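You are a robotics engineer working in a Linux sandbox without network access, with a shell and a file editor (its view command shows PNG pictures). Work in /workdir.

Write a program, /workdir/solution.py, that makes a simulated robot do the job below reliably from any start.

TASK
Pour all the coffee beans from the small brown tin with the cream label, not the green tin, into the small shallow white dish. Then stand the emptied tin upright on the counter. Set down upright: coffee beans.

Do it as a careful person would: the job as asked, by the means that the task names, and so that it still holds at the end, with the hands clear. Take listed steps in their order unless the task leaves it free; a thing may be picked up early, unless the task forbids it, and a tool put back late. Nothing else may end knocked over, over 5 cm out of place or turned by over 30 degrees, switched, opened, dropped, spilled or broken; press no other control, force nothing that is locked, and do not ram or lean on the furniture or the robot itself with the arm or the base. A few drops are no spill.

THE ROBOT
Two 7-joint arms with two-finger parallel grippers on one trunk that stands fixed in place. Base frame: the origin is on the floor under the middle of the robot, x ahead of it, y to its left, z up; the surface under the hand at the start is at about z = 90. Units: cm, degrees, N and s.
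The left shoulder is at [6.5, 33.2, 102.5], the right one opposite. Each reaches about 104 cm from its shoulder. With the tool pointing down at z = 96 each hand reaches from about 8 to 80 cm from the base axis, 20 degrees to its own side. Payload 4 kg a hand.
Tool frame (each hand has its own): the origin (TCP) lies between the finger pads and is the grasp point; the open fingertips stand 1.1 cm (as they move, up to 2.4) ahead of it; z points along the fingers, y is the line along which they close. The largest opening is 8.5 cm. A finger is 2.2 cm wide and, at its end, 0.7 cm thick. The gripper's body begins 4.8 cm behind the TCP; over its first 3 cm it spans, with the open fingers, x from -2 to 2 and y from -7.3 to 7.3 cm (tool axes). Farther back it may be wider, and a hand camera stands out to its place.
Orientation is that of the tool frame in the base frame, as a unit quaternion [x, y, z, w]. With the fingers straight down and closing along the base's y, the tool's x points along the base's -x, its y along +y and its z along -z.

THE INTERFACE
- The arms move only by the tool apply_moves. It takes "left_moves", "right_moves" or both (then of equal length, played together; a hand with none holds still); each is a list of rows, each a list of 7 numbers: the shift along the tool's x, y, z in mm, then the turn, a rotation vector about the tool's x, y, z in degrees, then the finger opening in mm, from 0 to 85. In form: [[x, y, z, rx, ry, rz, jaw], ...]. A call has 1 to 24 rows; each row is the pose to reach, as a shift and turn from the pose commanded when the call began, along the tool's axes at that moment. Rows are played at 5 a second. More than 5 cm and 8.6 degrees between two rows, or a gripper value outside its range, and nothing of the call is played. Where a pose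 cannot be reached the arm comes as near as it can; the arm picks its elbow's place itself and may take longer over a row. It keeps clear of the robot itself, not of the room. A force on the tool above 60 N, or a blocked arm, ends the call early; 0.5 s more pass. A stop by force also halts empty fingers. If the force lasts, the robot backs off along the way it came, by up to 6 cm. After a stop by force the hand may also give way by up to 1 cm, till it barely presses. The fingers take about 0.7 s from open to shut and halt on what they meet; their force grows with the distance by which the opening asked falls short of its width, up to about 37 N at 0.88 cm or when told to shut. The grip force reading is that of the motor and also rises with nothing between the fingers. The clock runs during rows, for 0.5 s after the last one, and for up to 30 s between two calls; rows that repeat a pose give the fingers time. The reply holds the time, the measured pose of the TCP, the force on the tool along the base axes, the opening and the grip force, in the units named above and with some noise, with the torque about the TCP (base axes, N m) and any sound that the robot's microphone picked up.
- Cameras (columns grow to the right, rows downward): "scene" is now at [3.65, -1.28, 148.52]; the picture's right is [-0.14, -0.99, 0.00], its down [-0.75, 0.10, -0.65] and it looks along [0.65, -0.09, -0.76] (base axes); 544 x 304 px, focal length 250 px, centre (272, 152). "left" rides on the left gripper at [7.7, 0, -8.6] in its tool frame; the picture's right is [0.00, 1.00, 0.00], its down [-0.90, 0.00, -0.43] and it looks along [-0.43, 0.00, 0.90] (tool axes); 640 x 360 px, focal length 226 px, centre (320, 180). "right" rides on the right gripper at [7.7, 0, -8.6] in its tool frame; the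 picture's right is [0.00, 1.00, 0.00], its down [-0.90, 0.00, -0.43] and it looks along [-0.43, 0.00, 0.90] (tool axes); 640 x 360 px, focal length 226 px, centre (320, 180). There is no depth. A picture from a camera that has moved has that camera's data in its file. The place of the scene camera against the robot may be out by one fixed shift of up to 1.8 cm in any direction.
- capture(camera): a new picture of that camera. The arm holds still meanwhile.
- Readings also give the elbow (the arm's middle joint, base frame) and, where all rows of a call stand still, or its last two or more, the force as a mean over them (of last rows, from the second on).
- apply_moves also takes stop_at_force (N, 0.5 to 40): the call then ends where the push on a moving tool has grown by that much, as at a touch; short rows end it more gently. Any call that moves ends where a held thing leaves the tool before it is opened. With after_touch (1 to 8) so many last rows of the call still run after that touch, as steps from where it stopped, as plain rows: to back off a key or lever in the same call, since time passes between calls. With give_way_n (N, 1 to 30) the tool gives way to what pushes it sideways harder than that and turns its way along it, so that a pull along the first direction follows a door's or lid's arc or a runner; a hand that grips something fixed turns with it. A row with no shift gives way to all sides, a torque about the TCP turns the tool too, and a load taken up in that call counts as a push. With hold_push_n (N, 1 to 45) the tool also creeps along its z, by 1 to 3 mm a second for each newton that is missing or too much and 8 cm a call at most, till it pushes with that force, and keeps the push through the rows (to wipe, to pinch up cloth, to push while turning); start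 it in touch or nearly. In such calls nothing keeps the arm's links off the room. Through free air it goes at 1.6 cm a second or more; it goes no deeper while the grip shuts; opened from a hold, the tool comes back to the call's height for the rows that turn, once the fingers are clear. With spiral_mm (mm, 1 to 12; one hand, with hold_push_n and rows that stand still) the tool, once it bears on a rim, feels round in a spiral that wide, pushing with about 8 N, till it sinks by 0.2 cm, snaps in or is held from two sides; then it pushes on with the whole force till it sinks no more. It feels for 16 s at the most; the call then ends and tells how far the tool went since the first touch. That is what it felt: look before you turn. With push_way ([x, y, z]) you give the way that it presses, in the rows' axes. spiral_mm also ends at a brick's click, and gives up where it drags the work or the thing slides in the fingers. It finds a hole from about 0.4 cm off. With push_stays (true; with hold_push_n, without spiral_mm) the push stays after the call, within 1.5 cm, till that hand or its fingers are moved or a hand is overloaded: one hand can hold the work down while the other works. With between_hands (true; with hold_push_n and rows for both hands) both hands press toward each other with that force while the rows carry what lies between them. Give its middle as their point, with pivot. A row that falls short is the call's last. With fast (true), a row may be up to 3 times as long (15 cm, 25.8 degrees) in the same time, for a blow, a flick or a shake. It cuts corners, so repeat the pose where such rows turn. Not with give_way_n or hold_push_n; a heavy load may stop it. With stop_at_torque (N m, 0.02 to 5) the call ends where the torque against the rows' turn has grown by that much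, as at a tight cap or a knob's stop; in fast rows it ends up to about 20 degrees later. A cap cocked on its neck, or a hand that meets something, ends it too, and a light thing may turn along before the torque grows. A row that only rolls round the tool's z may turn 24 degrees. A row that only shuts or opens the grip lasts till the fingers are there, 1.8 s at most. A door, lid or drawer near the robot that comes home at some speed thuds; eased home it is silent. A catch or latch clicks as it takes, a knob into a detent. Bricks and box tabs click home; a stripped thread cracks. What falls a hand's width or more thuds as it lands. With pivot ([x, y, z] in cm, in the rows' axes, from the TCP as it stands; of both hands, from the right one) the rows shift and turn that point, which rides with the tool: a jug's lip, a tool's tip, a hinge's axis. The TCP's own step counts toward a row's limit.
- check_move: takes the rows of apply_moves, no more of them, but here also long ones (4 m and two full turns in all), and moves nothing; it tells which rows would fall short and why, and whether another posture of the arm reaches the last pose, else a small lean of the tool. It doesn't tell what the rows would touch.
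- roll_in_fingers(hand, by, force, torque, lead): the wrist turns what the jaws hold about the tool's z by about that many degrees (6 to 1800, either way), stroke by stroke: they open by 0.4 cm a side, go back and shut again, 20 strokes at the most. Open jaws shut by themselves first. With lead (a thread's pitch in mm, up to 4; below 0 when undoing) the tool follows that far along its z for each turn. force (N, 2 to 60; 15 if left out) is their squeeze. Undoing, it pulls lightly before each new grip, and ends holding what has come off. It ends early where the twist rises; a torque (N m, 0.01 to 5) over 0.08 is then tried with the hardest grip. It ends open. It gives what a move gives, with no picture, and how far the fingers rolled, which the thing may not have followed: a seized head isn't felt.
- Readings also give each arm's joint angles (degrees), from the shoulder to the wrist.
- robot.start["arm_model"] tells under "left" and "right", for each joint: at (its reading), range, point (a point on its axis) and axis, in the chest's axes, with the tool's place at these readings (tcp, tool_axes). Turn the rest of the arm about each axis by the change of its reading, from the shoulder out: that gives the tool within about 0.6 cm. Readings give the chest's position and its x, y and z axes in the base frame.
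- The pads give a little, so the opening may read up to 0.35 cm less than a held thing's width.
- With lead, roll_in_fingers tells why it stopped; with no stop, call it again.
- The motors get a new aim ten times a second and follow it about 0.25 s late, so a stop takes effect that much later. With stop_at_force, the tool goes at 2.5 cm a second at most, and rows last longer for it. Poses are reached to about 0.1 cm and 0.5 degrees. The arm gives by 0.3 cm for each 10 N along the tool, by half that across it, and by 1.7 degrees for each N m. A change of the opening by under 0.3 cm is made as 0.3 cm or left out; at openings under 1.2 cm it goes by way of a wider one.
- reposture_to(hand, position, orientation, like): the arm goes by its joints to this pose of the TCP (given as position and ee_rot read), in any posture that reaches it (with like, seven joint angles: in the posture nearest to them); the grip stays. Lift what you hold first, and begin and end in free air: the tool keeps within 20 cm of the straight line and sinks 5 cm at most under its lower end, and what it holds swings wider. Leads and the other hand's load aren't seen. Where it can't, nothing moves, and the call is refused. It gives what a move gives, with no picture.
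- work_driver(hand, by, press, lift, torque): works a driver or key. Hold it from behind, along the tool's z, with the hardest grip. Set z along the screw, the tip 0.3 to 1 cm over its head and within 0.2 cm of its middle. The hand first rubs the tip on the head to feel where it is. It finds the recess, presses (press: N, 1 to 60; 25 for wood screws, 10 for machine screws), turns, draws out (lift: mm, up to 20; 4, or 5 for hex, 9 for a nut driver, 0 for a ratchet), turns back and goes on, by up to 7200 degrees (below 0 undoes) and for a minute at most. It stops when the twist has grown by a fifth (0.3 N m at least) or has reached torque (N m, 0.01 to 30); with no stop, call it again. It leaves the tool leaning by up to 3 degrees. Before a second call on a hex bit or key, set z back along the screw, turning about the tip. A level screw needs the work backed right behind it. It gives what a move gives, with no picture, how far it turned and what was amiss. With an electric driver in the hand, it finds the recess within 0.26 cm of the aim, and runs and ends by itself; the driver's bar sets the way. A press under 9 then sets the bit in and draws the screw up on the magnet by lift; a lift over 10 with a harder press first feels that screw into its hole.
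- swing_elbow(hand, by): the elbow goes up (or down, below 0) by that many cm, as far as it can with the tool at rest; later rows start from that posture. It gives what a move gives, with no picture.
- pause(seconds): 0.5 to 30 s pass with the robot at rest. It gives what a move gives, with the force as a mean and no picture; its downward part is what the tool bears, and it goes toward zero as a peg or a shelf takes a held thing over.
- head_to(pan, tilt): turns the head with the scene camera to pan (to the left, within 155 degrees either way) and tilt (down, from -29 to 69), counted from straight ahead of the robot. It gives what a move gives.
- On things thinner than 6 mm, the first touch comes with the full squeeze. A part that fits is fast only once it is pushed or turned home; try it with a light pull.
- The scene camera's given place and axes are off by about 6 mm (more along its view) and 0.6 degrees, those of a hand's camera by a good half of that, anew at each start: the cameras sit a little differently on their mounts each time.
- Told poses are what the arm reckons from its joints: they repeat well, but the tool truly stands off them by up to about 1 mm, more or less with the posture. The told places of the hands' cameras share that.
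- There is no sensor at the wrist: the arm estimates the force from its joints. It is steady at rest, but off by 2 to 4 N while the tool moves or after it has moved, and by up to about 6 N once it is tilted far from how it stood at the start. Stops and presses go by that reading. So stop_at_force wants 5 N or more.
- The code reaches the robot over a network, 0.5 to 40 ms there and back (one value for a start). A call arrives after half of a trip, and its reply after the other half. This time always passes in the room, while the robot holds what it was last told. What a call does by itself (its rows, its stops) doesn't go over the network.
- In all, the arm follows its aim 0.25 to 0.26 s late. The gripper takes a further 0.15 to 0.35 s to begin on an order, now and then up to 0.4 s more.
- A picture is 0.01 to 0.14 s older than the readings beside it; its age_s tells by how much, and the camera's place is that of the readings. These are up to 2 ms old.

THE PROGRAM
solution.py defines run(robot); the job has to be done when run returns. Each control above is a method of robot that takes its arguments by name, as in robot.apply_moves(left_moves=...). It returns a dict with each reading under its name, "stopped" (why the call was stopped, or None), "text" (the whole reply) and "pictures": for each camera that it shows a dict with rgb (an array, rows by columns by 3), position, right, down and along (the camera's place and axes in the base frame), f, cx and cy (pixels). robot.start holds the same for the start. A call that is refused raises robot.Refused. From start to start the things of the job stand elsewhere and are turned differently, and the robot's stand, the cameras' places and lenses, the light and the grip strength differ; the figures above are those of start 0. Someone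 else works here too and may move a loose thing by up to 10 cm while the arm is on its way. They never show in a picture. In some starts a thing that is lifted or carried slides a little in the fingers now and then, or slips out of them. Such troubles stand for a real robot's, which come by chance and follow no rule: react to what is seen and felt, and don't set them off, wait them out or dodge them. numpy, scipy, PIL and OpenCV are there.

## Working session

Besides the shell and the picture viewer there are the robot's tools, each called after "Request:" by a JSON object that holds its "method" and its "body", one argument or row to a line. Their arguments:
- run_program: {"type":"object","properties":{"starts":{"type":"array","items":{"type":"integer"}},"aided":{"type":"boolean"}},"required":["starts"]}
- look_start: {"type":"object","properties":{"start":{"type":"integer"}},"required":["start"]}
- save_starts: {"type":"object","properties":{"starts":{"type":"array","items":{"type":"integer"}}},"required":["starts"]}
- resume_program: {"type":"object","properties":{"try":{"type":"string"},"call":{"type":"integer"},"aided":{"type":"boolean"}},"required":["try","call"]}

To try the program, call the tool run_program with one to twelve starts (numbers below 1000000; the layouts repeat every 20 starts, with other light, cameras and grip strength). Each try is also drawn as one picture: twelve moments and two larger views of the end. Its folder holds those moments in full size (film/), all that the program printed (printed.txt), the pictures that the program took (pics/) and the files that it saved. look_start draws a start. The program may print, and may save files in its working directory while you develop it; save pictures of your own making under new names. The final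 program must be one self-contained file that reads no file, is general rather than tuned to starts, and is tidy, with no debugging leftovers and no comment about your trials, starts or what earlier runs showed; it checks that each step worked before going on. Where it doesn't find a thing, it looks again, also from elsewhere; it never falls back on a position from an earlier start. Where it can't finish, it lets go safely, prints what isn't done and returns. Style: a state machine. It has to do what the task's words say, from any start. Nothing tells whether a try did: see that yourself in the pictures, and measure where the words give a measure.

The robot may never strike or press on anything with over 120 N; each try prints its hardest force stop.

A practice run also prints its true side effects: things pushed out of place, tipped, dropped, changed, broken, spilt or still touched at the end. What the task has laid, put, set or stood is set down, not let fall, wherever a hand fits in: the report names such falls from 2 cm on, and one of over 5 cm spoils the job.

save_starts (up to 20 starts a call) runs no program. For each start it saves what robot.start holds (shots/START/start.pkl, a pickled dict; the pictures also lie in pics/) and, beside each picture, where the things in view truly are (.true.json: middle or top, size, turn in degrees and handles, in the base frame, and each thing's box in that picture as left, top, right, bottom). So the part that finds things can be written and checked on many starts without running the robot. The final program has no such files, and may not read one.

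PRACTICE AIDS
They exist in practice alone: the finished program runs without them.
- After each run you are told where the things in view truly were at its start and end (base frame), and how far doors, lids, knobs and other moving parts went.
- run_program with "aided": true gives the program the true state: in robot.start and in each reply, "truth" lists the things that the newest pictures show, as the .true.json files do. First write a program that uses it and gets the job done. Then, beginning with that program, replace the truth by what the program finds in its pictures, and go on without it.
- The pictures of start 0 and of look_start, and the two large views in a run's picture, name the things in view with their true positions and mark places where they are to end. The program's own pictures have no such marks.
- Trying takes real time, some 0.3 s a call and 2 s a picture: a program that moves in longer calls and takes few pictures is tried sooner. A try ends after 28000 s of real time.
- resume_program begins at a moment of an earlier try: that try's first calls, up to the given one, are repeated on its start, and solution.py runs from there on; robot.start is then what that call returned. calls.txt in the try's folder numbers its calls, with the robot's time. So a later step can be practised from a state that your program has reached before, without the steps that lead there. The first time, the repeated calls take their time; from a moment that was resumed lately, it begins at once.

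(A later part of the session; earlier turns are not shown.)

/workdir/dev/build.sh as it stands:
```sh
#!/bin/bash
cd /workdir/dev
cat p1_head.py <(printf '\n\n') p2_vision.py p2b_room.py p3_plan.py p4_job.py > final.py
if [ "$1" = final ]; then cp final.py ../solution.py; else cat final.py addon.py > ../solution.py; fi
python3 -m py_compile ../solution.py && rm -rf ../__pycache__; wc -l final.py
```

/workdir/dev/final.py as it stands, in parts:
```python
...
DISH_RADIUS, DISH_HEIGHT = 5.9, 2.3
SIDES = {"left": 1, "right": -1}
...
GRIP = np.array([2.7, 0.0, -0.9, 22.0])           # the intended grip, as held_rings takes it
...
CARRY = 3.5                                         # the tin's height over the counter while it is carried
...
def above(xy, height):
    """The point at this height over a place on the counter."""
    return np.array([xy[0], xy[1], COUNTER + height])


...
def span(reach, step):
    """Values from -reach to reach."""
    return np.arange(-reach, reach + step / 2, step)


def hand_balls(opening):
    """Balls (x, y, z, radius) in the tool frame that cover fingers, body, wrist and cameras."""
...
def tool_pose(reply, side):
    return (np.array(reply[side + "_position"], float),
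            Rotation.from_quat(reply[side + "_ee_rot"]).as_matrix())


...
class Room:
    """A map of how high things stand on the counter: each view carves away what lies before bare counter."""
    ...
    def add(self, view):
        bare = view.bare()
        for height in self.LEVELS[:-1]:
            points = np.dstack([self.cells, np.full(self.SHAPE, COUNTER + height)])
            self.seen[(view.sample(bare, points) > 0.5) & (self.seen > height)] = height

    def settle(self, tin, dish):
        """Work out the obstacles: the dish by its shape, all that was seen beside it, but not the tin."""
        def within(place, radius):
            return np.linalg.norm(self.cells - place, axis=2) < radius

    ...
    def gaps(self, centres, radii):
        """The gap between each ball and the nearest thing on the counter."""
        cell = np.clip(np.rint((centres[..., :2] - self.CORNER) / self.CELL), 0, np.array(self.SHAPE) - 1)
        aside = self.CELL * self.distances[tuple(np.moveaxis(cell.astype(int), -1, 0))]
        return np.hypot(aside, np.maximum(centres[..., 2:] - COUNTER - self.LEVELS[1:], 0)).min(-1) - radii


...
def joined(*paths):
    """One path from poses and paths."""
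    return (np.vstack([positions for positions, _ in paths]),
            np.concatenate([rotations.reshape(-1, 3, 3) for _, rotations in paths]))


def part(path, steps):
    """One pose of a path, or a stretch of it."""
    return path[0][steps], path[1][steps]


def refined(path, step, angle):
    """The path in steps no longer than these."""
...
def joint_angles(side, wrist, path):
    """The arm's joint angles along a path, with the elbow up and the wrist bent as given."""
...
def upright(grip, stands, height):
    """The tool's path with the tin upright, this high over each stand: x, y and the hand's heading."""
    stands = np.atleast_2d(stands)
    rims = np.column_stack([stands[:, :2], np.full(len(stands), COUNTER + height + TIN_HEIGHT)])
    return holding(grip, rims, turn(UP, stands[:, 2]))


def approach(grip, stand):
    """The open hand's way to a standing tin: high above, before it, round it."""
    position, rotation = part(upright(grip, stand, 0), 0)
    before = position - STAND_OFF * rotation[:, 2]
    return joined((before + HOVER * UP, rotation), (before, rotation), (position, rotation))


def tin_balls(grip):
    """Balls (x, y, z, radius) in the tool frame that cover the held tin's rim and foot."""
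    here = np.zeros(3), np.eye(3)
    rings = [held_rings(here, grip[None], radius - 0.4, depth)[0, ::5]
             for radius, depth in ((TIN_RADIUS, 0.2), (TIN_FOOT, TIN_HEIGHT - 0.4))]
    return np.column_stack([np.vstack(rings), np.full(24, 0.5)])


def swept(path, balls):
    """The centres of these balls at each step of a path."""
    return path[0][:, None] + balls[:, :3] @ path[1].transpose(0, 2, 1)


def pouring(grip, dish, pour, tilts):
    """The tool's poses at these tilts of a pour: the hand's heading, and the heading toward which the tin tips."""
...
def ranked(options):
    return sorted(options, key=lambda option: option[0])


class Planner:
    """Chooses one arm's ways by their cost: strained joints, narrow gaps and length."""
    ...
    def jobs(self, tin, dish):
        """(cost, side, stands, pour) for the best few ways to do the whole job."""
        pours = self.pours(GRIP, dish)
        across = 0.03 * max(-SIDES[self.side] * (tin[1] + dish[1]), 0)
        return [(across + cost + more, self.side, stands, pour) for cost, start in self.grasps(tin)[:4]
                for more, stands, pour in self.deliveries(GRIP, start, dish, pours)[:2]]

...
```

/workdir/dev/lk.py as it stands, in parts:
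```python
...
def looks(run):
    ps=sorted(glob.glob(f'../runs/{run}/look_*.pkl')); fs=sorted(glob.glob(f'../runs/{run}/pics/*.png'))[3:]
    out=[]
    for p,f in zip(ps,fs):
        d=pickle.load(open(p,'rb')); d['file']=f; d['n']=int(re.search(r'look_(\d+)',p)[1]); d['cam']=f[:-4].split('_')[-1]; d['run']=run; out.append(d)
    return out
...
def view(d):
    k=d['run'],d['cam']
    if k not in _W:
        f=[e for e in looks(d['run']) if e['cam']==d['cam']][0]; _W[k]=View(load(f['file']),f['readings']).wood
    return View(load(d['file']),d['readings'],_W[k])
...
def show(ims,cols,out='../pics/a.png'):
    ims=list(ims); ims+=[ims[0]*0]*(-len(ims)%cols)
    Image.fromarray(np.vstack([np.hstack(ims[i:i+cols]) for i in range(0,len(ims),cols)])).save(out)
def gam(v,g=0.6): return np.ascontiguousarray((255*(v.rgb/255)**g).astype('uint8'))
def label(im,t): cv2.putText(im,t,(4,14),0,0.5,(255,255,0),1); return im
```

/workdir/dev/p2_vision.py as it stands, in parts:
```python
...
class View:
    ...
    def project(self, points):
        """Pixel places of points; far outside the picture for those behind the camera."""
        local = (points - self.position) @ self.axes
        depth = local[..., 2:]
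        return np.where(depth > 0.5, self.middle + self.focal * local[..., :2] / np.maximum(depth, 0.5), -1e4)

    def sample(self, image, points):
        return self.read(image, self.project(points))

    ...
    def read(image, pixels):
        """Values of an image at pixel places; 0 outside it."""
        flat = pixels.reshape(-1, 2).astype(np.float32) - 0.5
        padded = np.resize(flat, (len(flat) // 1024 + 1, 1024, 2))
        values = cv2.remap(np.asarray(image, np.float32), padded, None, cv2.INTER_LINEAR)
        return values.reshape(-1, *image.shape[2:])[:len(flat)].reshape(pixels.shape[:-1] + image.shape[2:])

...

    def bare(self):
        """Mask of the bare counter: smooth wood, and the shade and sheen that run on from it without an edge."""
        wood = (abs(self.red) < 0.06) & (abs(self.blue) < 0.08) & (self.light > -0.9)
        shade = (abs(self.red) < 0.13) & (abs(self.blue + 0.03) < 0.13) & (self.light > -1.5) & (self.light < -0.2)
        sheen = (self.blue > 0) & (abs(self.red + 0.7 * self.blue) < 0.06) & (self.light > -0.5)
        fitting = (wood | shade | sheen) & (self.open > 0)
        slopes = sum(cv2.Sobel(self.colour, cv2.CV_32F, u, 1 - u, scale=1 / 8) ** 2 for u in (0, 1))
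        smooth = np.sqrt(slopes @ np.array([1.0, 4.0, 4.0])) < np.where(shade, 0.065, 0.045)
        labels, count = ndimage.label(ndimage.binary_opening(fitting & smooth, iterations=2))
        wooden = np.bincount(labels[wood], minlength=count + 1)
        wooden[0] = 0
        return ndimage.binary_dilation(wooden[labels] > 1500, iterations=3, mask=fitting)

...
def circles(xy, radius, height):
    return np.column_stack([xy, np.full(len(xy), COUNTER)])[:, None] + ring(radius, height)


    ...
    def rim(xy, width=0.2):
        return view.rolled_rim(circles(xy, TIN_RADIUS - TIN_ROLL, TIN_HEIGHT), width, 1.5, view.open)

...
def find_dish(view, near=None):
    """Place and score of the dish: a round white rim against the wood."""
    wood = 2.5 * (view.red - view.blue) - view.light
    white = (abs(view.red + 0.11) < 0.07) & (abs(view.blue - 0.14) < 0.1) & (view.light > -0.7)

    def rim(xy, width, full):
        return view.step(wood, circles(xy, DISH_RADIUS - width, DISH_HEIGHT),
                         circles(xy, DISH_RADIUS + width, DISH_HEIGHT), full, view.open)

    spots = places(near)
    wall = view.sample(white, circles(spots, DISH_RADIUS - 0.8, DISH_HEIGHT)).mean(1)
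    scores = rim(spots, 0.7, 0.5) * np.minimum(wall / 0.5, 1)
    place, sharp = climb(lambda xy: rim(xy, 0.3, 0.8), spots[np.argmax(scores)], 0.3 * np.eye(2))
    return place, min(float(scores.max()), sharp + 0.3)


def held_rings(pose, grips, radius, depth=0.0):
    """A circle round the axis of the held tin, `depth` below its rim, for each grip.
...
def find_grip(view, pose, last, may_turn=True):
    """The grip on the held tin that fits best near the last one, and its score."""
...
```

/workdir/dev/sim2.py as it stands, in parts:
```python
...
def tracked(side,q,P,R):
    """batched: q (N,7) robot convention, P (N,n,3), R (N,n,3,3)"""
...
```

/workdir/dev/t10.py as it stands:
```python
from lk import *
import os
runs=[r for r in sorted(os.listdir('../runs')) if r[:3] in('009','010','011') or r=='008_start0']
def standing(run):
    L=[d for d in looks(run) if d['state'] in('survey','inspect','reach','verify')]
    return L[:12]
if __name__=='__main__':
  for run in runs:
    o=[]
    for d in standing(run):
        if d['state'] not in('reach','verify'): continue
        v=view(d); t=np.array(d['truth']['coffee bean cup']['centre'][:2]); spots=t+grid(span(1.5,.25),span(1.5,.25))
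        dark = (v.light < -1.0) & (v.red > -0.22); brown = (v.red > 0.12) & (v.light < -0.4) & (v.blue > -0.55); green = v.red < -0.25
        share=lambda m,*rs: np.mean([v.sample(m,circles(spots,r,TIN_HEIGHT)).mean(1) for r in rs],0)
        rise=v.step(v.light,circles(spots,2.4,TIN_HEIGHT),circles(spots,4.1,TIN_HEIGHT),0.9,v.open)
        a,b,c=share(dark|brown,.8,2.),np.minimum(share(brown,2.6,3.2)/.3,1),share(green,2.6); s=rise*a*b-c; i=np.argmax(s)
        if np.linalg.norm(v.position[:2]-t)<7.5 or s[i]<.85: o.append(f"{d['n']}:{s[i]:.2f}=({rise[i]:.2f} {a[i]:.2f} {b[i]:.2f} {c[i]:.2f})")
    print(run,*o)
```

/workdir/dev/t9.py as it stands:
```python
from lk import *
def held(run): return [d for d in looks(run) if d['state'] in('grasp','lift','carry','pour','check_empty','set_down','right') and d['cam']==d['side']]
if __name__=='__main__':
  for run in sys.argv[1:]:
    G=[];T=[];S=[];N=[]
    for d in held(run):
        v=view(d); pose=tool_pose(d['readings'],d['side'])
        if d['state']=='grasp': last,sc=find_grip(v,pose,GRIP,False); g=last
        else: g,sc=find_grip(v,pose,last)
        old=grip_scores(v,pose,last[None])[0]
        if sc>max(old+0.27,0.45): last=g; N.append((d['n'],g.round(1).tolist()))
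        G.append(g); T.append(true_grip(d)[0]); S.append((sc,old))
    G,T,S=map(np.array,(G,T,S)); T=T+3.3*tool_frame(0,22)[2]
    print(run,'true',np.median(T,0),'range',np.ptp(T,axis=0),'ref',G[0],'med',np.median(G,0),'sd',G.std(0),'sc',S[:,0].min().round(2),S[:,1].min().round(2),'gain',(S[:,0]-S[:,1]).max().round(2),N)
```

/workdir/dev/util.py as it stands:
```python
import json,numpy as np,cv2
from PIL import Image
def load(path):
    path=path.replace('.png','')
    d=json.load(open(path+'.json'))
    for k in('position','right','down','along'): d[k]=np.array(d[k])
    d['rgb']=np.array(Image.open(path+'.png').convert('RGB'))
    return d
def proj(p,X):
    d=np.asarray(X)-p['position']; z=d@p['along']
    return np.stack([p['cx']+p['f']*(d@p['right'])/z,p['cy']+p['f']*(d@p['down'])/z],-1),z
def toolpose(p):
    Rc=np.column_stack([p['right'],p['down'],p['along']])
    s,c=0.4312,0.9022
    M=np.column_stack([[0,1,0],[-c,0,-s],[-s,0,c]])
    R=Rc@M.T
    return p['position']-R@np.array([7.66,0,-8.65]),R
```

View /workdir/pics/a.png

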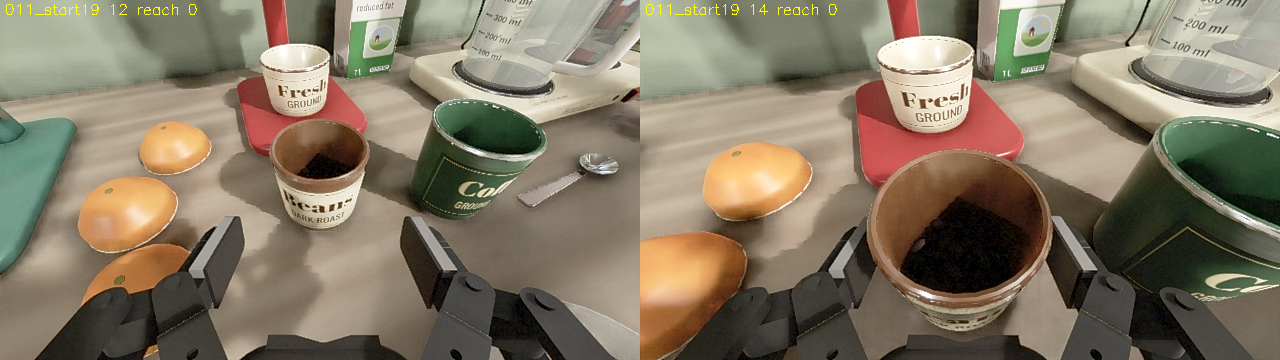

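```bash
cd /workdir/dev && cat > mkrooms.py <<'E'
from t10 import *
out=[]
for run in sorted(runs,key=lambda r:int(r.split('start')[1])):
    L=looks(run); room=Room()
    for f in sorted(glob.glob(f'../runs/{run}/pics/*.png'))[:3]:
        pass
    for d in L[:3]: room.add(view(d))
    T=L[2]['truth']; out.append((run,room.seen,np.array(T['coffee bean cup']['centre'][:2]),np.array(T['butter dish']['centre'][:2])))
pickle.dump(out,open('rooms.pkl','wb'))
E
python3 mkrooms.py
cat > t16.py <<'E'
from sim2 import *
np.set_printoptions(precision=0)
for run,seen,tin,dish in pickle.load(open('rooms.pkl','rb'))[int(sys.argv[1])::2]:
    room=Room(); room.seen=seen; room.settle(tin,dish); t0=time.time()
    c,side,st,pour=ranked(j for s in SIDES for j in Planner(room,s).jobs(tin,dish))[0]; t0=time.time()-t0
    ap=approach(GRIP,st[0]); P=Planner(room,side)
    a=refined(joined(ap,upright(GRIP,st,CARRY)),2,5); tl=np.linspace(0,130,34); b=pouring(GRIP,dish,pour,np.r_[tl,tl[::-1]])
    o=[]
    for p in(a,b):
        Q,E=tracked(side,joint_angles(side,-1,part(p,0)),p[0][None],p[1][None]); Q=Q[0]
        o.append(f"e{E[0,:,2].min():.0f} j1 {Q[:,0].max():3.0f} j4 {Q[:,3].min():3.0f}-{Q[:,3].max():3.0f} j5 {abs(Q[:,4]).max():3.0f} j6 {Q[:,5].min():4.0f}{Q[:,5].max():4.0f} j7 {abs(Q[:,6]).max():3.0f}")
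    def gap(p,balls): return room.gaps(swept(p,balls),balls[:,3]).min()
    hb=np.vstack([hand_balls(7),tin_balls(GRIP)]); lip=held_rings(part(b,26),GRIP[None],3.5)[0][:,2].min()-90
    print(f"{run[9:]:>2} {side[0]} c{c:4.1f} h{st[0,2]:4.0f}>{pour[0]:4.0f} s{pour[1]-pour[0]:3.0f} lip{lip:.1f} gaps {gap(refined(ap,1,5),hand_balls(8.5)):.1f} {gap(refined(upright(GRIP,st,CARRY),1,5),hb):.1f} {gap(b,hb):.1f} |",' | '.join(o),f'{t0:.1f}s',flush=True)
E
(python3 t16.py 0 & python3 t16.py 1; wait) | sort -n
```

```text
 0 l c 1.7 h -70> -70 s-60 lip3.8 gaps 3.8 2.8 0.6 | e130 j1 -14 j4  80-111 j5 119 j6  -94 -58 j7  56 | e118 j1 110 j4 111-133 j5  92 j6  -64 -21 j7  96 1.4s
 1 l c 2.7 h -90> -70 s-75 lip4.8 gaps 2.8 2.4 0.6 | e132 j1  -1 j4  90-113 j5 123 j6  -97 -52 j7  49 | e126 j1  84 j4 113-140 j5  79 j6  -86 -43 j7 102 1.4s
 2 r c 3.2 h  10> 100 s 50 lip3.8 gaps 2.5 2.2 0.8 | e128 j1  51 j4  82-120 j5 131 j6  -68 -33 j7  58 | e127 j1 109 j4  82-137 j5 123 j6  -82  -7 j7 100 1.4s
 3 l c 1.5 h -80> -90 s-60 lip3.8 gaps 2.2 2.5 0.6 | e131 j1   1 j4  86-104 j5 117 j6  -90 -65 j7  54 | e126 j1 100 j4  88-133 j5 106 j6  -71 -23 j7 102 1.3s
 4 l c 2.3 h -80> -80 s-75 lip4.8 gaps 3.6 2.7 0.6 | e132 j1  11 j4  91-106 j5 122 j6  -95 -44 j7  49 | e121 j1  95 j4  94-123 j5  84 j6  -69 -36 j7  93 1.5s
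 5 l c 2.6 h -90> -90 s-75 lip4.8 gaps 2.9 2.3 0.6 | e128 j1  20 j4  77-103 j5 119 j6  -94 -51 j7  58 | e123 j1  88 j4  77-117 j5  96 j6  -73 -33 j7  97 1.4s
 6 r c 5.4 h 120> -40 s-50 lip3.8 gaps 3.2 3.2 0.8 | e130 j1  74 j4  81-136 j5 119 j6  -94 -50 j7  55 | e134 j1  69 j4 103-146 j5 117 j6  -79 -12 j7 136 1.4s
 7 l c 1.6 h -80> -80 s-60 lip3.8 gaps 3.8 3.0 0.6 | e129 j1  -4 j4  77-102 j5 121 j6  -98 -59 j7  55 | e117 j1 107 j4  96-127 j5 100 j6  -65 -20 j7  84 1.5s
 8 r c10.0 h -30> -70 s-75 lip4.8 gaps 0.6 0.5 0.6 | e123 j1  57 j4  54- 64 j5 127 j6 -102 -69 j7  75 | e124 j1  77 j4  60-127 j5 125 j6 -103 -70 j7 128 1.3s
 9 l c 3.3 h -40>-110 s-75 lip4.8 gaps 2.8 1.6 0.5 | e127 j1  29 j4  69-126 j5 120 j6  -86 -29 j7  55 | e127 j1   6 j4  69-137 j5 117 j6  -91 -58 j7 140 1.4s
10 l c 7.0 h -30> -60 s-60 lip3.8 gaps 1.1 0.4 0.6 | e132 j1  25 j4 103-118 j5  89 j6  -57 -23 j7  37 | e110 j1  99 j4 106-124 j5  90 j6  -61 -16 j7  67 1.3s
11 l c 1.7 h  20>  70 s 75 lip4.8 gaps 2.6 2.3 0.6 | e125 j1  53 j4  64-105 j5 125 j6  -96 -55 j7  56 | e125 j1  64 j4  64-132 j5 122 j6  -98 -65 j7 135 1.4s
12 l c 1.5 h -70> -70 s-60 lip3.8 gaps 2.4 2.1 0.6 | e132 j1  -9 j4  96-107 j5 114 j6  -85 -56 j7  52 | e112 j1 109 j4 107-127 j5  91 j6  -62 -19 j7  74 1.4s
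13 r c 4.7 h  30>  90 s 75 lip4.8 gaps 1.5 1.3 0.5 | e123 j1  46 j4  93-121 j5 118 j6  -46 -12 j7  57 | e126 j1  87 j4  93-130 j5  91 j6  -85 -39 j7 103 1.4s
14 r c 6.8 h -40> -80 s-75 lip4.8 gaps 1.7 0.6 0.6 | e119 j1  58 j4  38- 68 j5 129 j6 -101 -81 j7  80 | e126 j1  75 j4  68-130 j5 128 j6 -103 -72 j7 129 1.4s
15 l c 2.7 h -70> -70 s-60 lip3.8 gaps 2.4 1.7 0.6 | e128 j1 -19 j4  70-103 j5 117 j6  -95 -65 j7  61 | e129 j1  88 j4 103-139 j5 101 j6  -69 -24 j7 110 1.5s
16 l c 2.2 h -90> -80 s-75 lip4.8 gaps 5.1 2.5 0.6 | e131 j1  13 j4  88-100 j5 120 j6  -94 -47 j7  52 | e121 j1  94 j4  93-123 j5  85 j6  -70 -36 j7  93 1.4s
17 r c11.3 h -30>  80 s 75 lip4.8 gaps 0.3 0.5 0.6 | e124 j1  59 j4  62-118 j5 110 j6  -81 -29 j7  72 | e123 j1  94 j4 103-131 j5  81 j6  -77 -40 j7  98 1.5s
18 l c 1.4 h -40> -70 s-60 lip3.8 gaps 2.4 2.3 0.6 | e133 j1 -13 j4 106-115 j5  96 j6  -63 -49 j7  52 | e123 j1 101 j4 107-135 j5  97 j6  -66 -23 j7 102 1.4s
19 l c10.9 h -10> -80 s-60 lip3.8 gaps 0.1 0.6 0.6 | e124 j1  38 j4  89-116 j5 107 j6  -56   1 j7  51 | e117 j1 102 j4  89-124 j5 103 j6  -66 -19 j7  82 1.6s
```

```bash
cd /workdir/dev && cat > v5.py <<'E'
from t10 import *
ims=[]
sel=[r for r in runs if r!='011_start17'][int(sys.argv[1])::2]
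for key in(('pour',35),('pour',80),('pour',100),('pour',130),('check_empty',60),('check_empty',0)):
  for run in sel[:10]:
    d=[d for d in looks(run) if (d['state'],d['tilt'])==key][-1]; v=view(d)
    ims.append(label(np.ascontiguousarray(gam(v,.45)[160:350,225:415]),f"{run[9:]} {key[1]}"))
show(ims,len(sel[:10]))
E
python3 v5.py 0; grep -h -i -E "sound|hear|rattl" ../runs/01*/log.txt | head
```

```text
(no output)
```

View /workdir/pics/a.png

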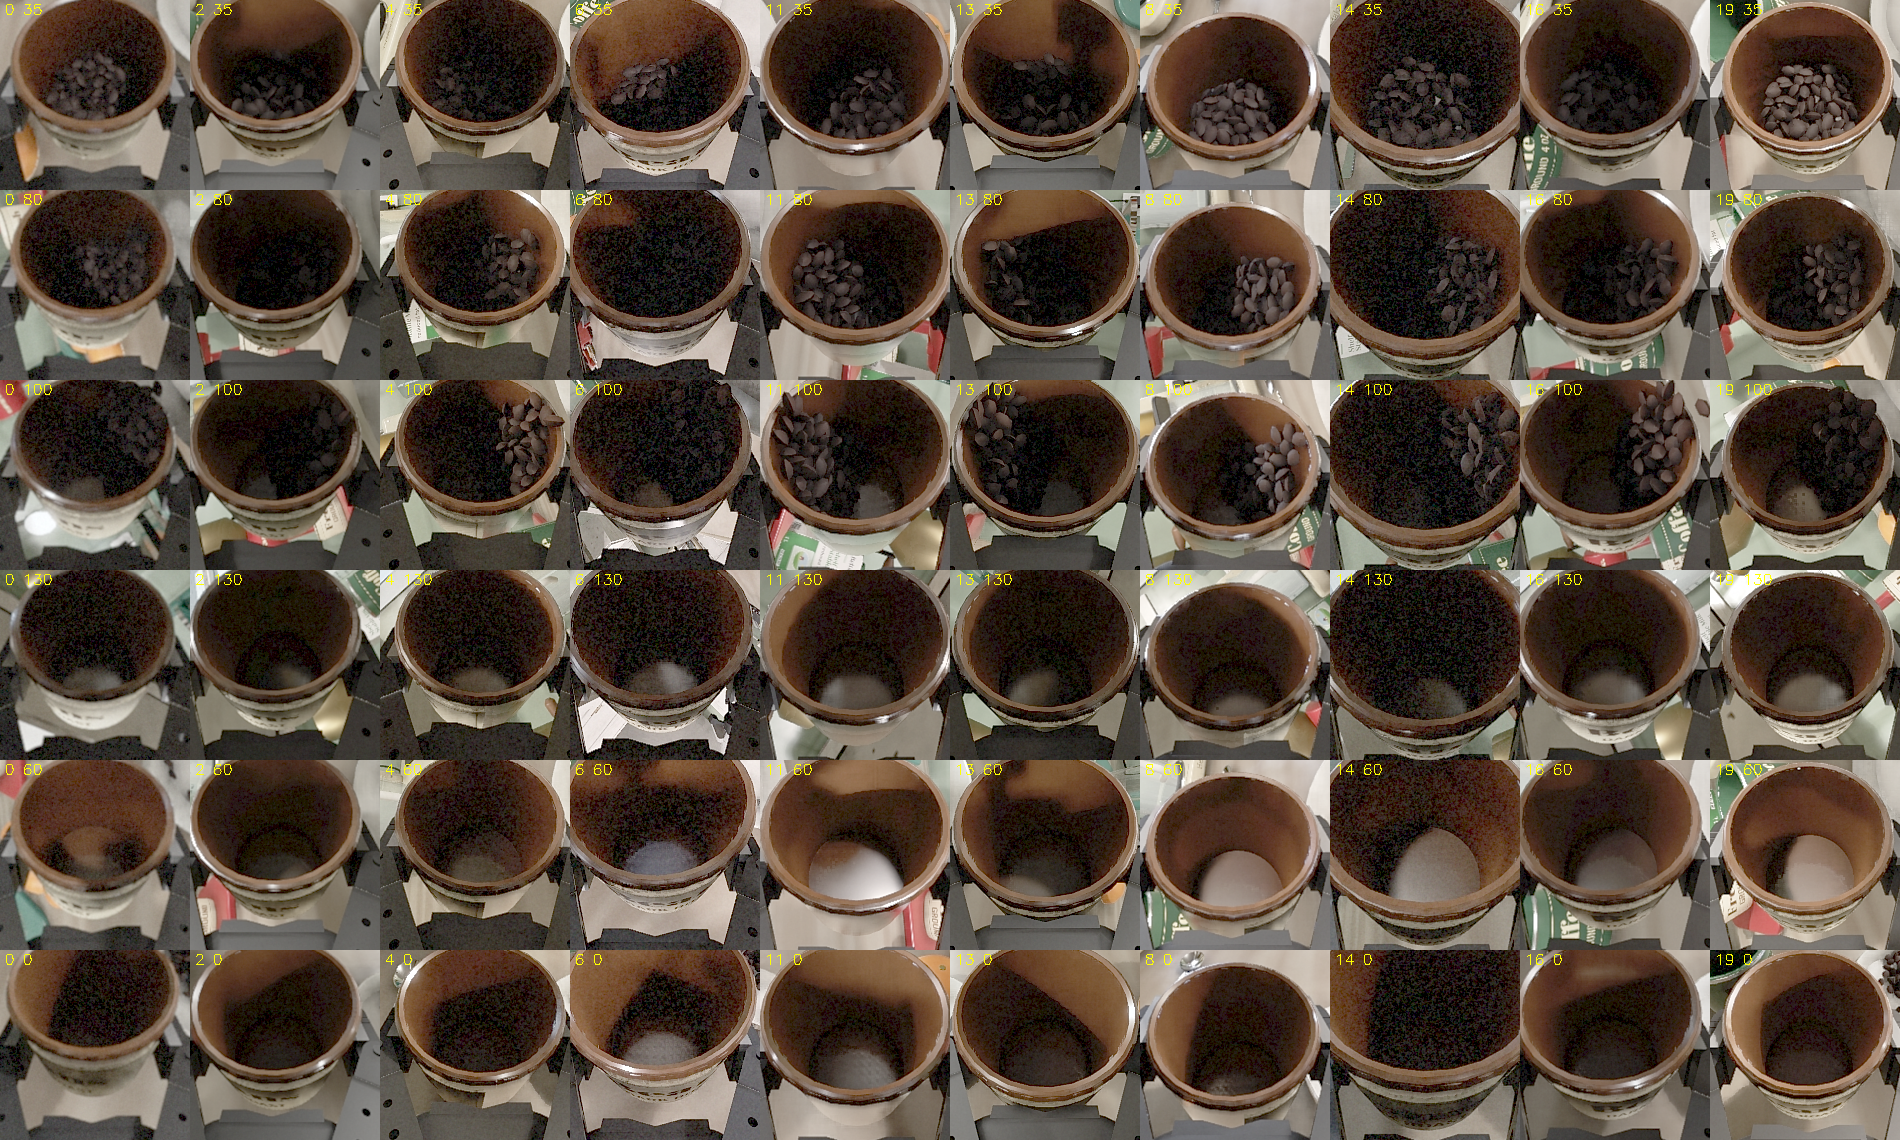

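```bash
cd /workdir/dev && cat > t17.py <<'E'
from t10 import *
def grain(v,pose,grip,s=1.6,pc=60):
    inside=np.ones(v.light.shape,bool)
    for r,dep in((2.5,0),(2.9,5.0)):
        m=np.zeros(v.light.shape,np.uint8); cv2.fillPoly(m,[v.project(held_rings(pose,grip[None],r,dep)[0]).round().astype(np.int32)],1); inside&=m>0
    g=np.sqrt(v.rgb.mean(2)+4)
    # blobs: the smaller curvature, so that straight shadow edges don't count
    b=cv2.GaussianBlur(g,(0,0),s)
    xx,yy,xy=(cv2.Sobel(b,cv2.CV_32F,*o,ksize=3) for o in((2,0),(0,2),(1,1)))
    return np.percentile(abs(b-cv2.GaussianBlur(g,(0,0),2.5*s))[inside],pc)*100
for s,pc in((1.6,60),(2.5,60)):
  A=[]
  for run in [r for r in runs if r!='011_start17']:
    L=looks(run); o=[]
    for key in(('pour',35),('pour',60),('check_empty',60),('pour',130),('check_empty',0)):
        d=[d for d in L if (d['state'],d['tilt'])==key][-1]; v=view(d); pose=tool_pose(d['readings'],d['side'])
        o.append(grain(v,pose,find_grip(v,pose,d['grip'])[0],s,pc))
    A.append(o)
  np.set_printoptions(precision=1); A=np.array(A); print(A.T); print((A[:,2]/A[:,1]).round(2))
E
python3 t17.py
```

```text
[[28.2 12.2  8.4 15.7  9.1  7.5 16.2 12.3 14.3 23.4  8.2 29.3 39.6  7.4 29.7 26.1  8.7 21.6 64.6]
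 [29.7  7.5  4.1  6.7  8.6 14.3  7.9 32.  25.4 26.5  5.9 16.2 45.8  6.2 28.1 19.7  7.7 27.1 54.1]
 [11.8  8.7  3.6  5.4  7.4  7.2 10.   8.3 10.4  8.3  4.2  9.  15.1  6.5 11.9 12.2  5.9  7.6 16.2]
 [ 6.7  8.   3.5  4.4  6.5  4.4  7.8  6.4  5.3  3.1  4.4  5.4  4.   6.1  6.9  3.9  4.7  5.   8. ]
 [ 6.4  8.9  3.3  3.2  6.2  4.2 12.6  6.2  5.5  3.1  5.2  4.4  4.1  6.   6.9  4.3  3.4  5.2  5.1]]
[0.4 1.1 0.9 0.8 0.9 0.5 1.3 0.3 0.4 0.3 0.7 0.6 0.3 1.1 0.4 0.6 0.8 0.3 0.3]
[[24.8 10.2  9.5 16.3  7.5  6.7 15.9 11.3 13.8 21.3  9.1 25.1 32.3  6.4 26.8 25.   8.3 19.7 52.1]
 [26.7  6.   3.8  6.2  7.6 12.4  6.3 30.5 21.4 20.4  5.7 15.5 36.8  4.3 28.1 21.7  6.7 22.1 46.1]
 [17.1  9.2  3.6  6.9  8.  12.1  9.3 15.5 18.9 16.5  4.5 14.7 32.9  5.9 19.8 20.2  9.8 12.5 29.9]
 [ 5.7  8.2  4.   6.2  5.   4.5  6.5 10.9  5.3  3.4  4.2  5.9  4.4  4.6  4.7  3.4  5.7  5.3 13. ]
 [ 4.7  8.8  3.1  2.9  4.4  3.3 14.2  9.8  7.5  2.8  5.8  4.2  4.5  4.6  4.6  4.1  3.5  6.8  6. ]]
[0.6 1.5 1.  1.1 1.  1.  1.5 0.5 0.9 0.8 0.8 0.9 0.9 1.4 0.7 0.9 1.5 0.6 0.6]
```

```bash
cd /workdir/dev && cat > t17.py <<'E'
from t10 import *
def grain(v,pose,grip,s,pc):
    inside=np.ones(v.light.shape,bool)
    for r,dep in((2.5,0),(2.9,5.0)):
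        m=np.zeros(v.light.shape,np.uint8); cv2.fillPoly(m,[v.project(held_rings(pose,grip[None],r,dep)[0]).round().astype(np.int32)],1); inside&=m>0
    g=np.sqrt(v.rgb.mean(2)+4)
    def blob(s):
        b=cv2.GaussianBlur(g,(0,0),s); xx,yy,xy=(cv2.Sobel(b,cv2.CV_32F,*o,ksize=3)*s**3 for o in((2,0),(0,2),(1,1)))
        return abs(abs(xx+yy)/2-np.hypot((xx-yy)/2,xy))[inside]
    return np.percentile(blob(s),pc)/np.percentile(blob(0.8),50)
try: D=pickle.load(open('/tmp/g.pkl','rb'))
except Exception:
  D=[]
  for run in [r for r in runs if r!='011_start17']:
    L=looks(run); o=[]
    for key in(('pour',35),('pour',60),('check_empty',60),('pour',130),('check_empty',0)):
        d=[d for d in L if (d['state'],d['tilt'])==key][-1]; v=view(d); pose=tool_pose(d['readings'],d['side'])
        o.append((d,pose,find_grip(v,pose,d['grip'])[0]))
    D.append(o)
  pickle.dump(D,open('/tmp/g.pkl','wb'))
V=[[(view(d),p,g) for d,p,g in o] for o in D]
np.set_printoptions(precision=1)
for s,pc in((2,75),(2.8,75),(2.8,90)):
  print(np.array([[grain(*x,s,pc) for x in o] for o in V]).T)
E
python3 t17.py
```

```text
[[ 9.9  5.6 10.  13.3  5.2  6.2  6.9 10.2 10.8 14.3  7.  12.3 13.6  4.5  8.1 13.3  7.7 10.4 13.8]
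 [ 9.5  4.   6.   6.9  4.9  8.9  4.2 14.7 11.3 12.3  6.5  8.3 14.6  4.1  7.6  9.9  6.2 10.2 13.6]
 [ 5.1  4.1  4.2  4.7  4.1  4.7  4.3  6.3  6.6  5.7  3.9  5.   6.1  3.5  4.4  6.7  5.   4.6  7.2]
 [ 4.3  4.1  4.2  4.6  4.1  4.1  3.8  5.1  4.6  4.   4.3  4.5  4.   3.7  3.7  3.7  4.6  4.4  4.9]
 [ 3.8  4.   3.8  3.8  4.1  3.5  4.3  4.7  4.6  4.   4.   3.9  3.9  3.6  3.8  4.   3.9  4.1  4. ]]
[[14.4  8.2 16.5 23.6  6.9  9.9 10.1 17.4 19.2 22.8 11.5 21.3 22.9  5.6 14.2 20.  13.6 17.  21.5]
 [15.   4.9  8.5 10.5  6.6 15.1  5.1 25.4 18.  19.1 10.3 13.7 25.2  4.8 13.4 16.3  9.4 16.3 23.5]
 [ 8.3  5.   5.6  6.2  5.1  7.1  5.1 11.9 10.8  9.6  4.9  7.3 11.2  4.2  5.6 11.9  6.7  6.7 12.2]
 [ 5.4  5.   5.7  7.1  5.   5.3  4.5  7.3  5.9  5.1  5.4  5.6  5.   4.5  4.   4.5  6.5  5.4  7.1]
 [ 4.1  4.8  4.7  4.2  4.6  4.1  5.5  6.   5.8  5.   4.9  4.5  4.8  3.8  3.9  4.6  4.8  5.2  5.2]]
[[22.2 15.3 31.5 41.1 12.7 17.5 19.8 31.5 33.1 38.2 21.8 31.5 32.4  8.6 21.2 32.  21.5 27.2 31.7]
 [22.1  7.1 17.2 18.7 10.2 29.5  7.7 40.  28.1 28.4 23.5 22.8 36.6  7.2 19.9 28.8 15.  23.8 33.5]
 [13.6  8.4  8.1 11.3  7.4 11.   8.1 18.5 19.3 17.1  7.2 11.8 21.6  6.2  9.  17.7 10.2 10.5 22.4]
 [ 8.5  8.1  8.8 16.   7.3  7.8  7.7 13.4 10.9  7.9  8.8 10.7  7.7  6.5  5.9  6.6 13.9  9.8 13.7]
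 [ 6.   7.1  6.6  6.2  6.7  5.9  8.  11.4  9.7  7.3  7.3  6.6  7.3  5.4  5.8  6.5  6.9  8.8  7.4]]
```

```bash
cd /workdir/dev && cat > t18.py <<'E'
from t10 import *
for run in [r for r in runs if r!='011_start17'][int(sys.argv[1])::2]:
    L=looks(run); o=[]
    for key in(('carry',0),('pour',35),('pour',60),('pour',80),('pour',100),('pour',130),('check_empty',60),('check_empty',0)):
        d=[d for d in L if (d['state'],d['tilt'])==key and d['cam']==d['side']][-1]; v=view(d); t=np.array(d['truth']['butter dish']['centre'][:2])
        p,s=find_dish(v,t); off=v.position-above(p,DISH_HEIGHT); steep=off[2]>0.8*np.linalg.norm(off[:2])
        o.append(f"{s:.2f}/{min(np.linalg.norm(p-t),9.9):.1f}{'s' if steep else ' '}")
    print(f'{run[9:]:>2}',*o)
E
(python3 t18.py 0 & python3 t18.py 1; wait) | sort -n
```

```text
 0 0.55/3.4s 0.94/0.5s 1.00/0.5s 0.64/1.7s 0.35/5.8  0.68/9.9  1.00/0.5s 0.48/0.6s
 1 0.31/9.9  0.75/0.7s 0.53/0.5s 0.31/1.4s 0.46/1.2  0.35/4.0  0.42/0.8s 0.30/9.9 
 2 1.00/0.6s 0.92/1.0s 0.86/0.7s 0.47/0.9s 0.21/0.7  0.23/9.9  0.81/0.9s 0.91/0.7s
 3 0.66/0.4s 0.74/0.4s 0.86/0.5s 0.70/0.5s 0.63/1.5  0.90/1.9  0.85/0.2s 0.53/0.5s
 4 0.73/0.9s 0.92/0.4s 0.78/0.3s 0.62/0.1s 0.60/1.4  0.80/0.6  0.77/0.3s 0.68/1.8s
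 5 0.82/0.6s 0.87/0.3s 0.80/0.3s 0.50/0.5s 0.47/3.8  0.57/3.4  0.75/0.3s 0.75/0.3s
 6 0.78/0.1s 0.75/0.2s 0.82/0.0s 0.64/0.4s 0.58/0.4s 0.46/9.9  0.62/0.1s 0.47/0.1s
 7 0.51/0.8s 0.84/0.6s 0.81/0.3s 0.62/3.6s 0.51/4.0  0.93/0.6  0.81/0.6s 0.57/0.6s
 8 0.71/0.5s 0.76/0.4s 0.63/0.7s 0.59/1.6s 0.55/9.9  0.68/0.7  0.60/9.9  0.50/2.4s
 9 0.79/0.3s 0.85/0.0s 0.73/0.2s 0.33/9.2  0.47/9.9  0.54/6.9  0.57/0.2s 0.85/0.4s
10 0.50/9.9  0.73/0.9s 0.76/0.8s 0.64/0.8s 0.67/0.8  0.97/1.0  0.80/0.8s 0.47/9.9 
11 0.46/9.8  0.89/0.6s 0.62/0.6s 0.54/0.6s 0.78/0.3  0.61/0.6  0.51/0.5s 0.56/9.7 
12 0.44/0.6s 0.86/0.3s 0.93/0.2s 0.64/0.7s 0.42/0.4  0.62/2.6  0.88/0.2s 0.63/0.6s
13 0.64/0.7s 0.93/0.7s 0.74/0.7s 0.44/0.6s 0.72/0.5  0.51/0.5  0.70/0.7s 0.59/9.8 
14 0.83/1.2s 0.77/0.9s 0.56/0.9s 0.57/9.9  0.58/5.6  0.48/5.1  0.51/9.9  0.41/1.4s
15 0.68/0.4s 0.96/0.5s 0.89/0.5s 0.63/1.5s 0.70/0.4  0.45/6.3  0.81/0.2s 0.41/0.3s
16 0.60/0.4s 0.80/0.1s 0.68/0.1s 0.56/0.4s 0.67/0.7  0.83/1.5  0.65/0.1s 0.61/1.4s
18 0.81/0.7s 1.00/0.5s 1.00/0.2s 0.65/0.5s 0.65/0.5  0.57/1.2  0.90/0.5s 0.75/0.5s
19 0.60/9.9  0.61/0.3s 0.90/0.3s 0.58/0.2s 0.52/0.2  0.67/0.5  0.93/0.2s 0.64/9.8 
```

```bash
cd /workdir/dev && python3 - <<'E'
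s=open('p2_vision.py').read()
s=s.replace('''    def bare(self):''','''    def within(self, points):
        """Mask of the part of the picture that these points span."""
        hull = cv2.convexHull(self.project(points).round().astype(np.int32))
        return cv2.fillConvexPoly(np.zeros_like(self.open), hull, 1) > 0

    def mean(self, image, points):
        """The mean of an image over each set of points, as far as they are in view."""
        pixels = self.project(points)
        return self.read(image * self.open, pixels).sum(-1) / np.maximum(self.read(self.open, pixels).sum(-1), 1)

    def bare(self):''')
s=s.replace('''    wall = view.sample(white, circles(spots, DISH_RADIUS - 0.8, DISH_HEIGHT)).mean(1)
    scores = rim(spots, 0.7, 0.5) * np.minimum(wall / 0.5, 1)
''','''    wall = view.mean(white, circles(spots, DISH_RADIUS - 0.8, DISH_HEIGHT))
    scores = rim(spots, 0.7, 0.5) * np.minimum(wall / 0.5, 1)
''')
open('p2_vision.py','w').write(s)
s=open('t18.py').read()
s=s.replace("        p,s=find_dish(v,t);","""        pose=tool_pose(d['readings'],d['side']); g=(d['grip']+d['bias'])[None]
        v.open[v.within(np.vstack([held_rings(pose,g,3.9)[0],held_rings(pose,g,3.5,7)[0]]))]=0
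        p,s=find_dish(v,t); IM.append(label(cv2.resize(gam(v)*(.4+.6*v.open[...,None]),(480,270)).astype('uint8'),f'{run[9:]} {key[1]} {s:.2f}')); [cv2.circle(IM[-1],tuple(int(x*.75) for x in q),1,(0,255,0),-1) for q in v.project(circles(p[None],5.9,2.3)[0])]
       """).replace("for run in","IM=[]\nfor run in")+"pickle.dump(IM,open(f'/tmp/im{sys.argv[1]}.pkl','wb'))\n"
open('t18.py','w').write(s)
E
./build.sh; (python3 t18.py 0 & python3 t18.py 1; wait) | sort -n
```

```text
867 final.py
 0 0.58/0.4s 0.94/0.5s 0.97/0.5s 0.81/0.9s 0.49/5.2  0.68/9.9  0.88/0.5s 0.62/0.7s
 1 0.43/9.9s 0.66/0.9s 0.55/0.5s 0.36/0.9s 0.45/2.0  0.55/4.0  0.54/0.8s 0.42/9.9s
 2 1.00/0.6s 0.83/1.0s 0.74/0.7s 0.43/0.9s 0.32/7.3s 0.36/8.1  0.71/0.8s 0.83/0.7s
 3 0.78/0.4s 0.85/0.4s 0.97/0.4s 0.78/0.5s 0.60/1.0  0.90/1.9  0.81/0.4s 0.66/0.5s
 4 0.69/1.4s 0.80/0.4s 0.64/0.3s 0.46/0.1s 0.60/1.4  0.80/0.6  0.63/0.3s 0.66/1.5s
 5 0.77/0.7s 0.74/0.3s 0.66/0.3s 0.38/2.4s 0.49/3.8  0.60/5.2  0.61/0.3s 0.64/0.5s
 6 0.78/0.1s 0.93/0.2s 0.98/0.2s 0.66/0.4s 0.62/0.5s 0.46/9.9  0.81/0.2s 0.60/0.2s
 7 0.70/0.8s 0.83/0.6s 1.00/0.4s 0.64/1.4s 0.52/7.0  0.93/0.6  0.81/0.5s 0.64/0.7s
 8 0.63/0.5s 0.71/0.4s 0.52/9.9  0.60/9.9  0.63/9.9  0.68/0.7  0.49/9.9  0.50/2.4s
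 9 0.71/0.2s 0.69/0.1s 0.63/0.1s 0.34/3.8s 0.37/4.4  0.54/6.9  0.53/0.1s 0.72/0.2s
10 0.50/9.9  0.83/0.9s 0.95/0.9s 0.72/0.8s 0.68/1.9  0.97/1.0  0.86/0.8s 0.47/9.9 
11 0.46/9.8  0.86/0.3s 0.51/0.6s 0.46/1.9s 0.64/0.5  0.61/0.6  0.42/4.5s 0.56/9.7 
12 0.55/0.5s 1.00/0.6s 0.99/0.6s 0.74/0.8s 0.55/0.3  0.62/2.6  0.93/0.4s 0.73/0.5s
13 0.63/0.7s 0.85/0.8s 0.60/0.7s 0.39/2.8s 0.57/0.7  0.51/0.5  0.56/0.7s 0.59/9.8 
14 0.93/1.2s 0.61/0.9s 0.47/9.9  0.57/9.9  0.56/9.9  0.65/5.1  0.49/9.9  0.54/1.4s
15 0.78/0.5s 0.97/0.3s 0.97/0.3s 0.70/1.6s 0.81/0.2  0.45/6.3  0.88/0.4s 0.72/0.3s
16 0.53/1.4s 0.71/0.1s 0.55/0.1s 0.42/2.3s 0.67/0.7  0.83/1.5  0.52/0.2s 0.58/2.0s
18 1.00/0.5s 1.00/0.4s 0.90/0.3s 0.61/0.6s 0.63/0.1  0.57/1.2  0.93/0.4s 0.93/0.5s
19 0.60/9.9  0.52/9.9s 0.76/0.3s 0.59/6.6s 0.62/0.2  0.67/1.2  0.86/0.3s 0.64/9.8 
```

```bash
cd /workdir/dev && python3 - <<'E'
from lk import *
IM=pickle.load(open('/tmp/im0.pkl','rb'))
show([IM[8*r+c] for r in(0,2,6,7,9) for c in(0,1,2,4)],4)
E
```

```text
(no output)
```

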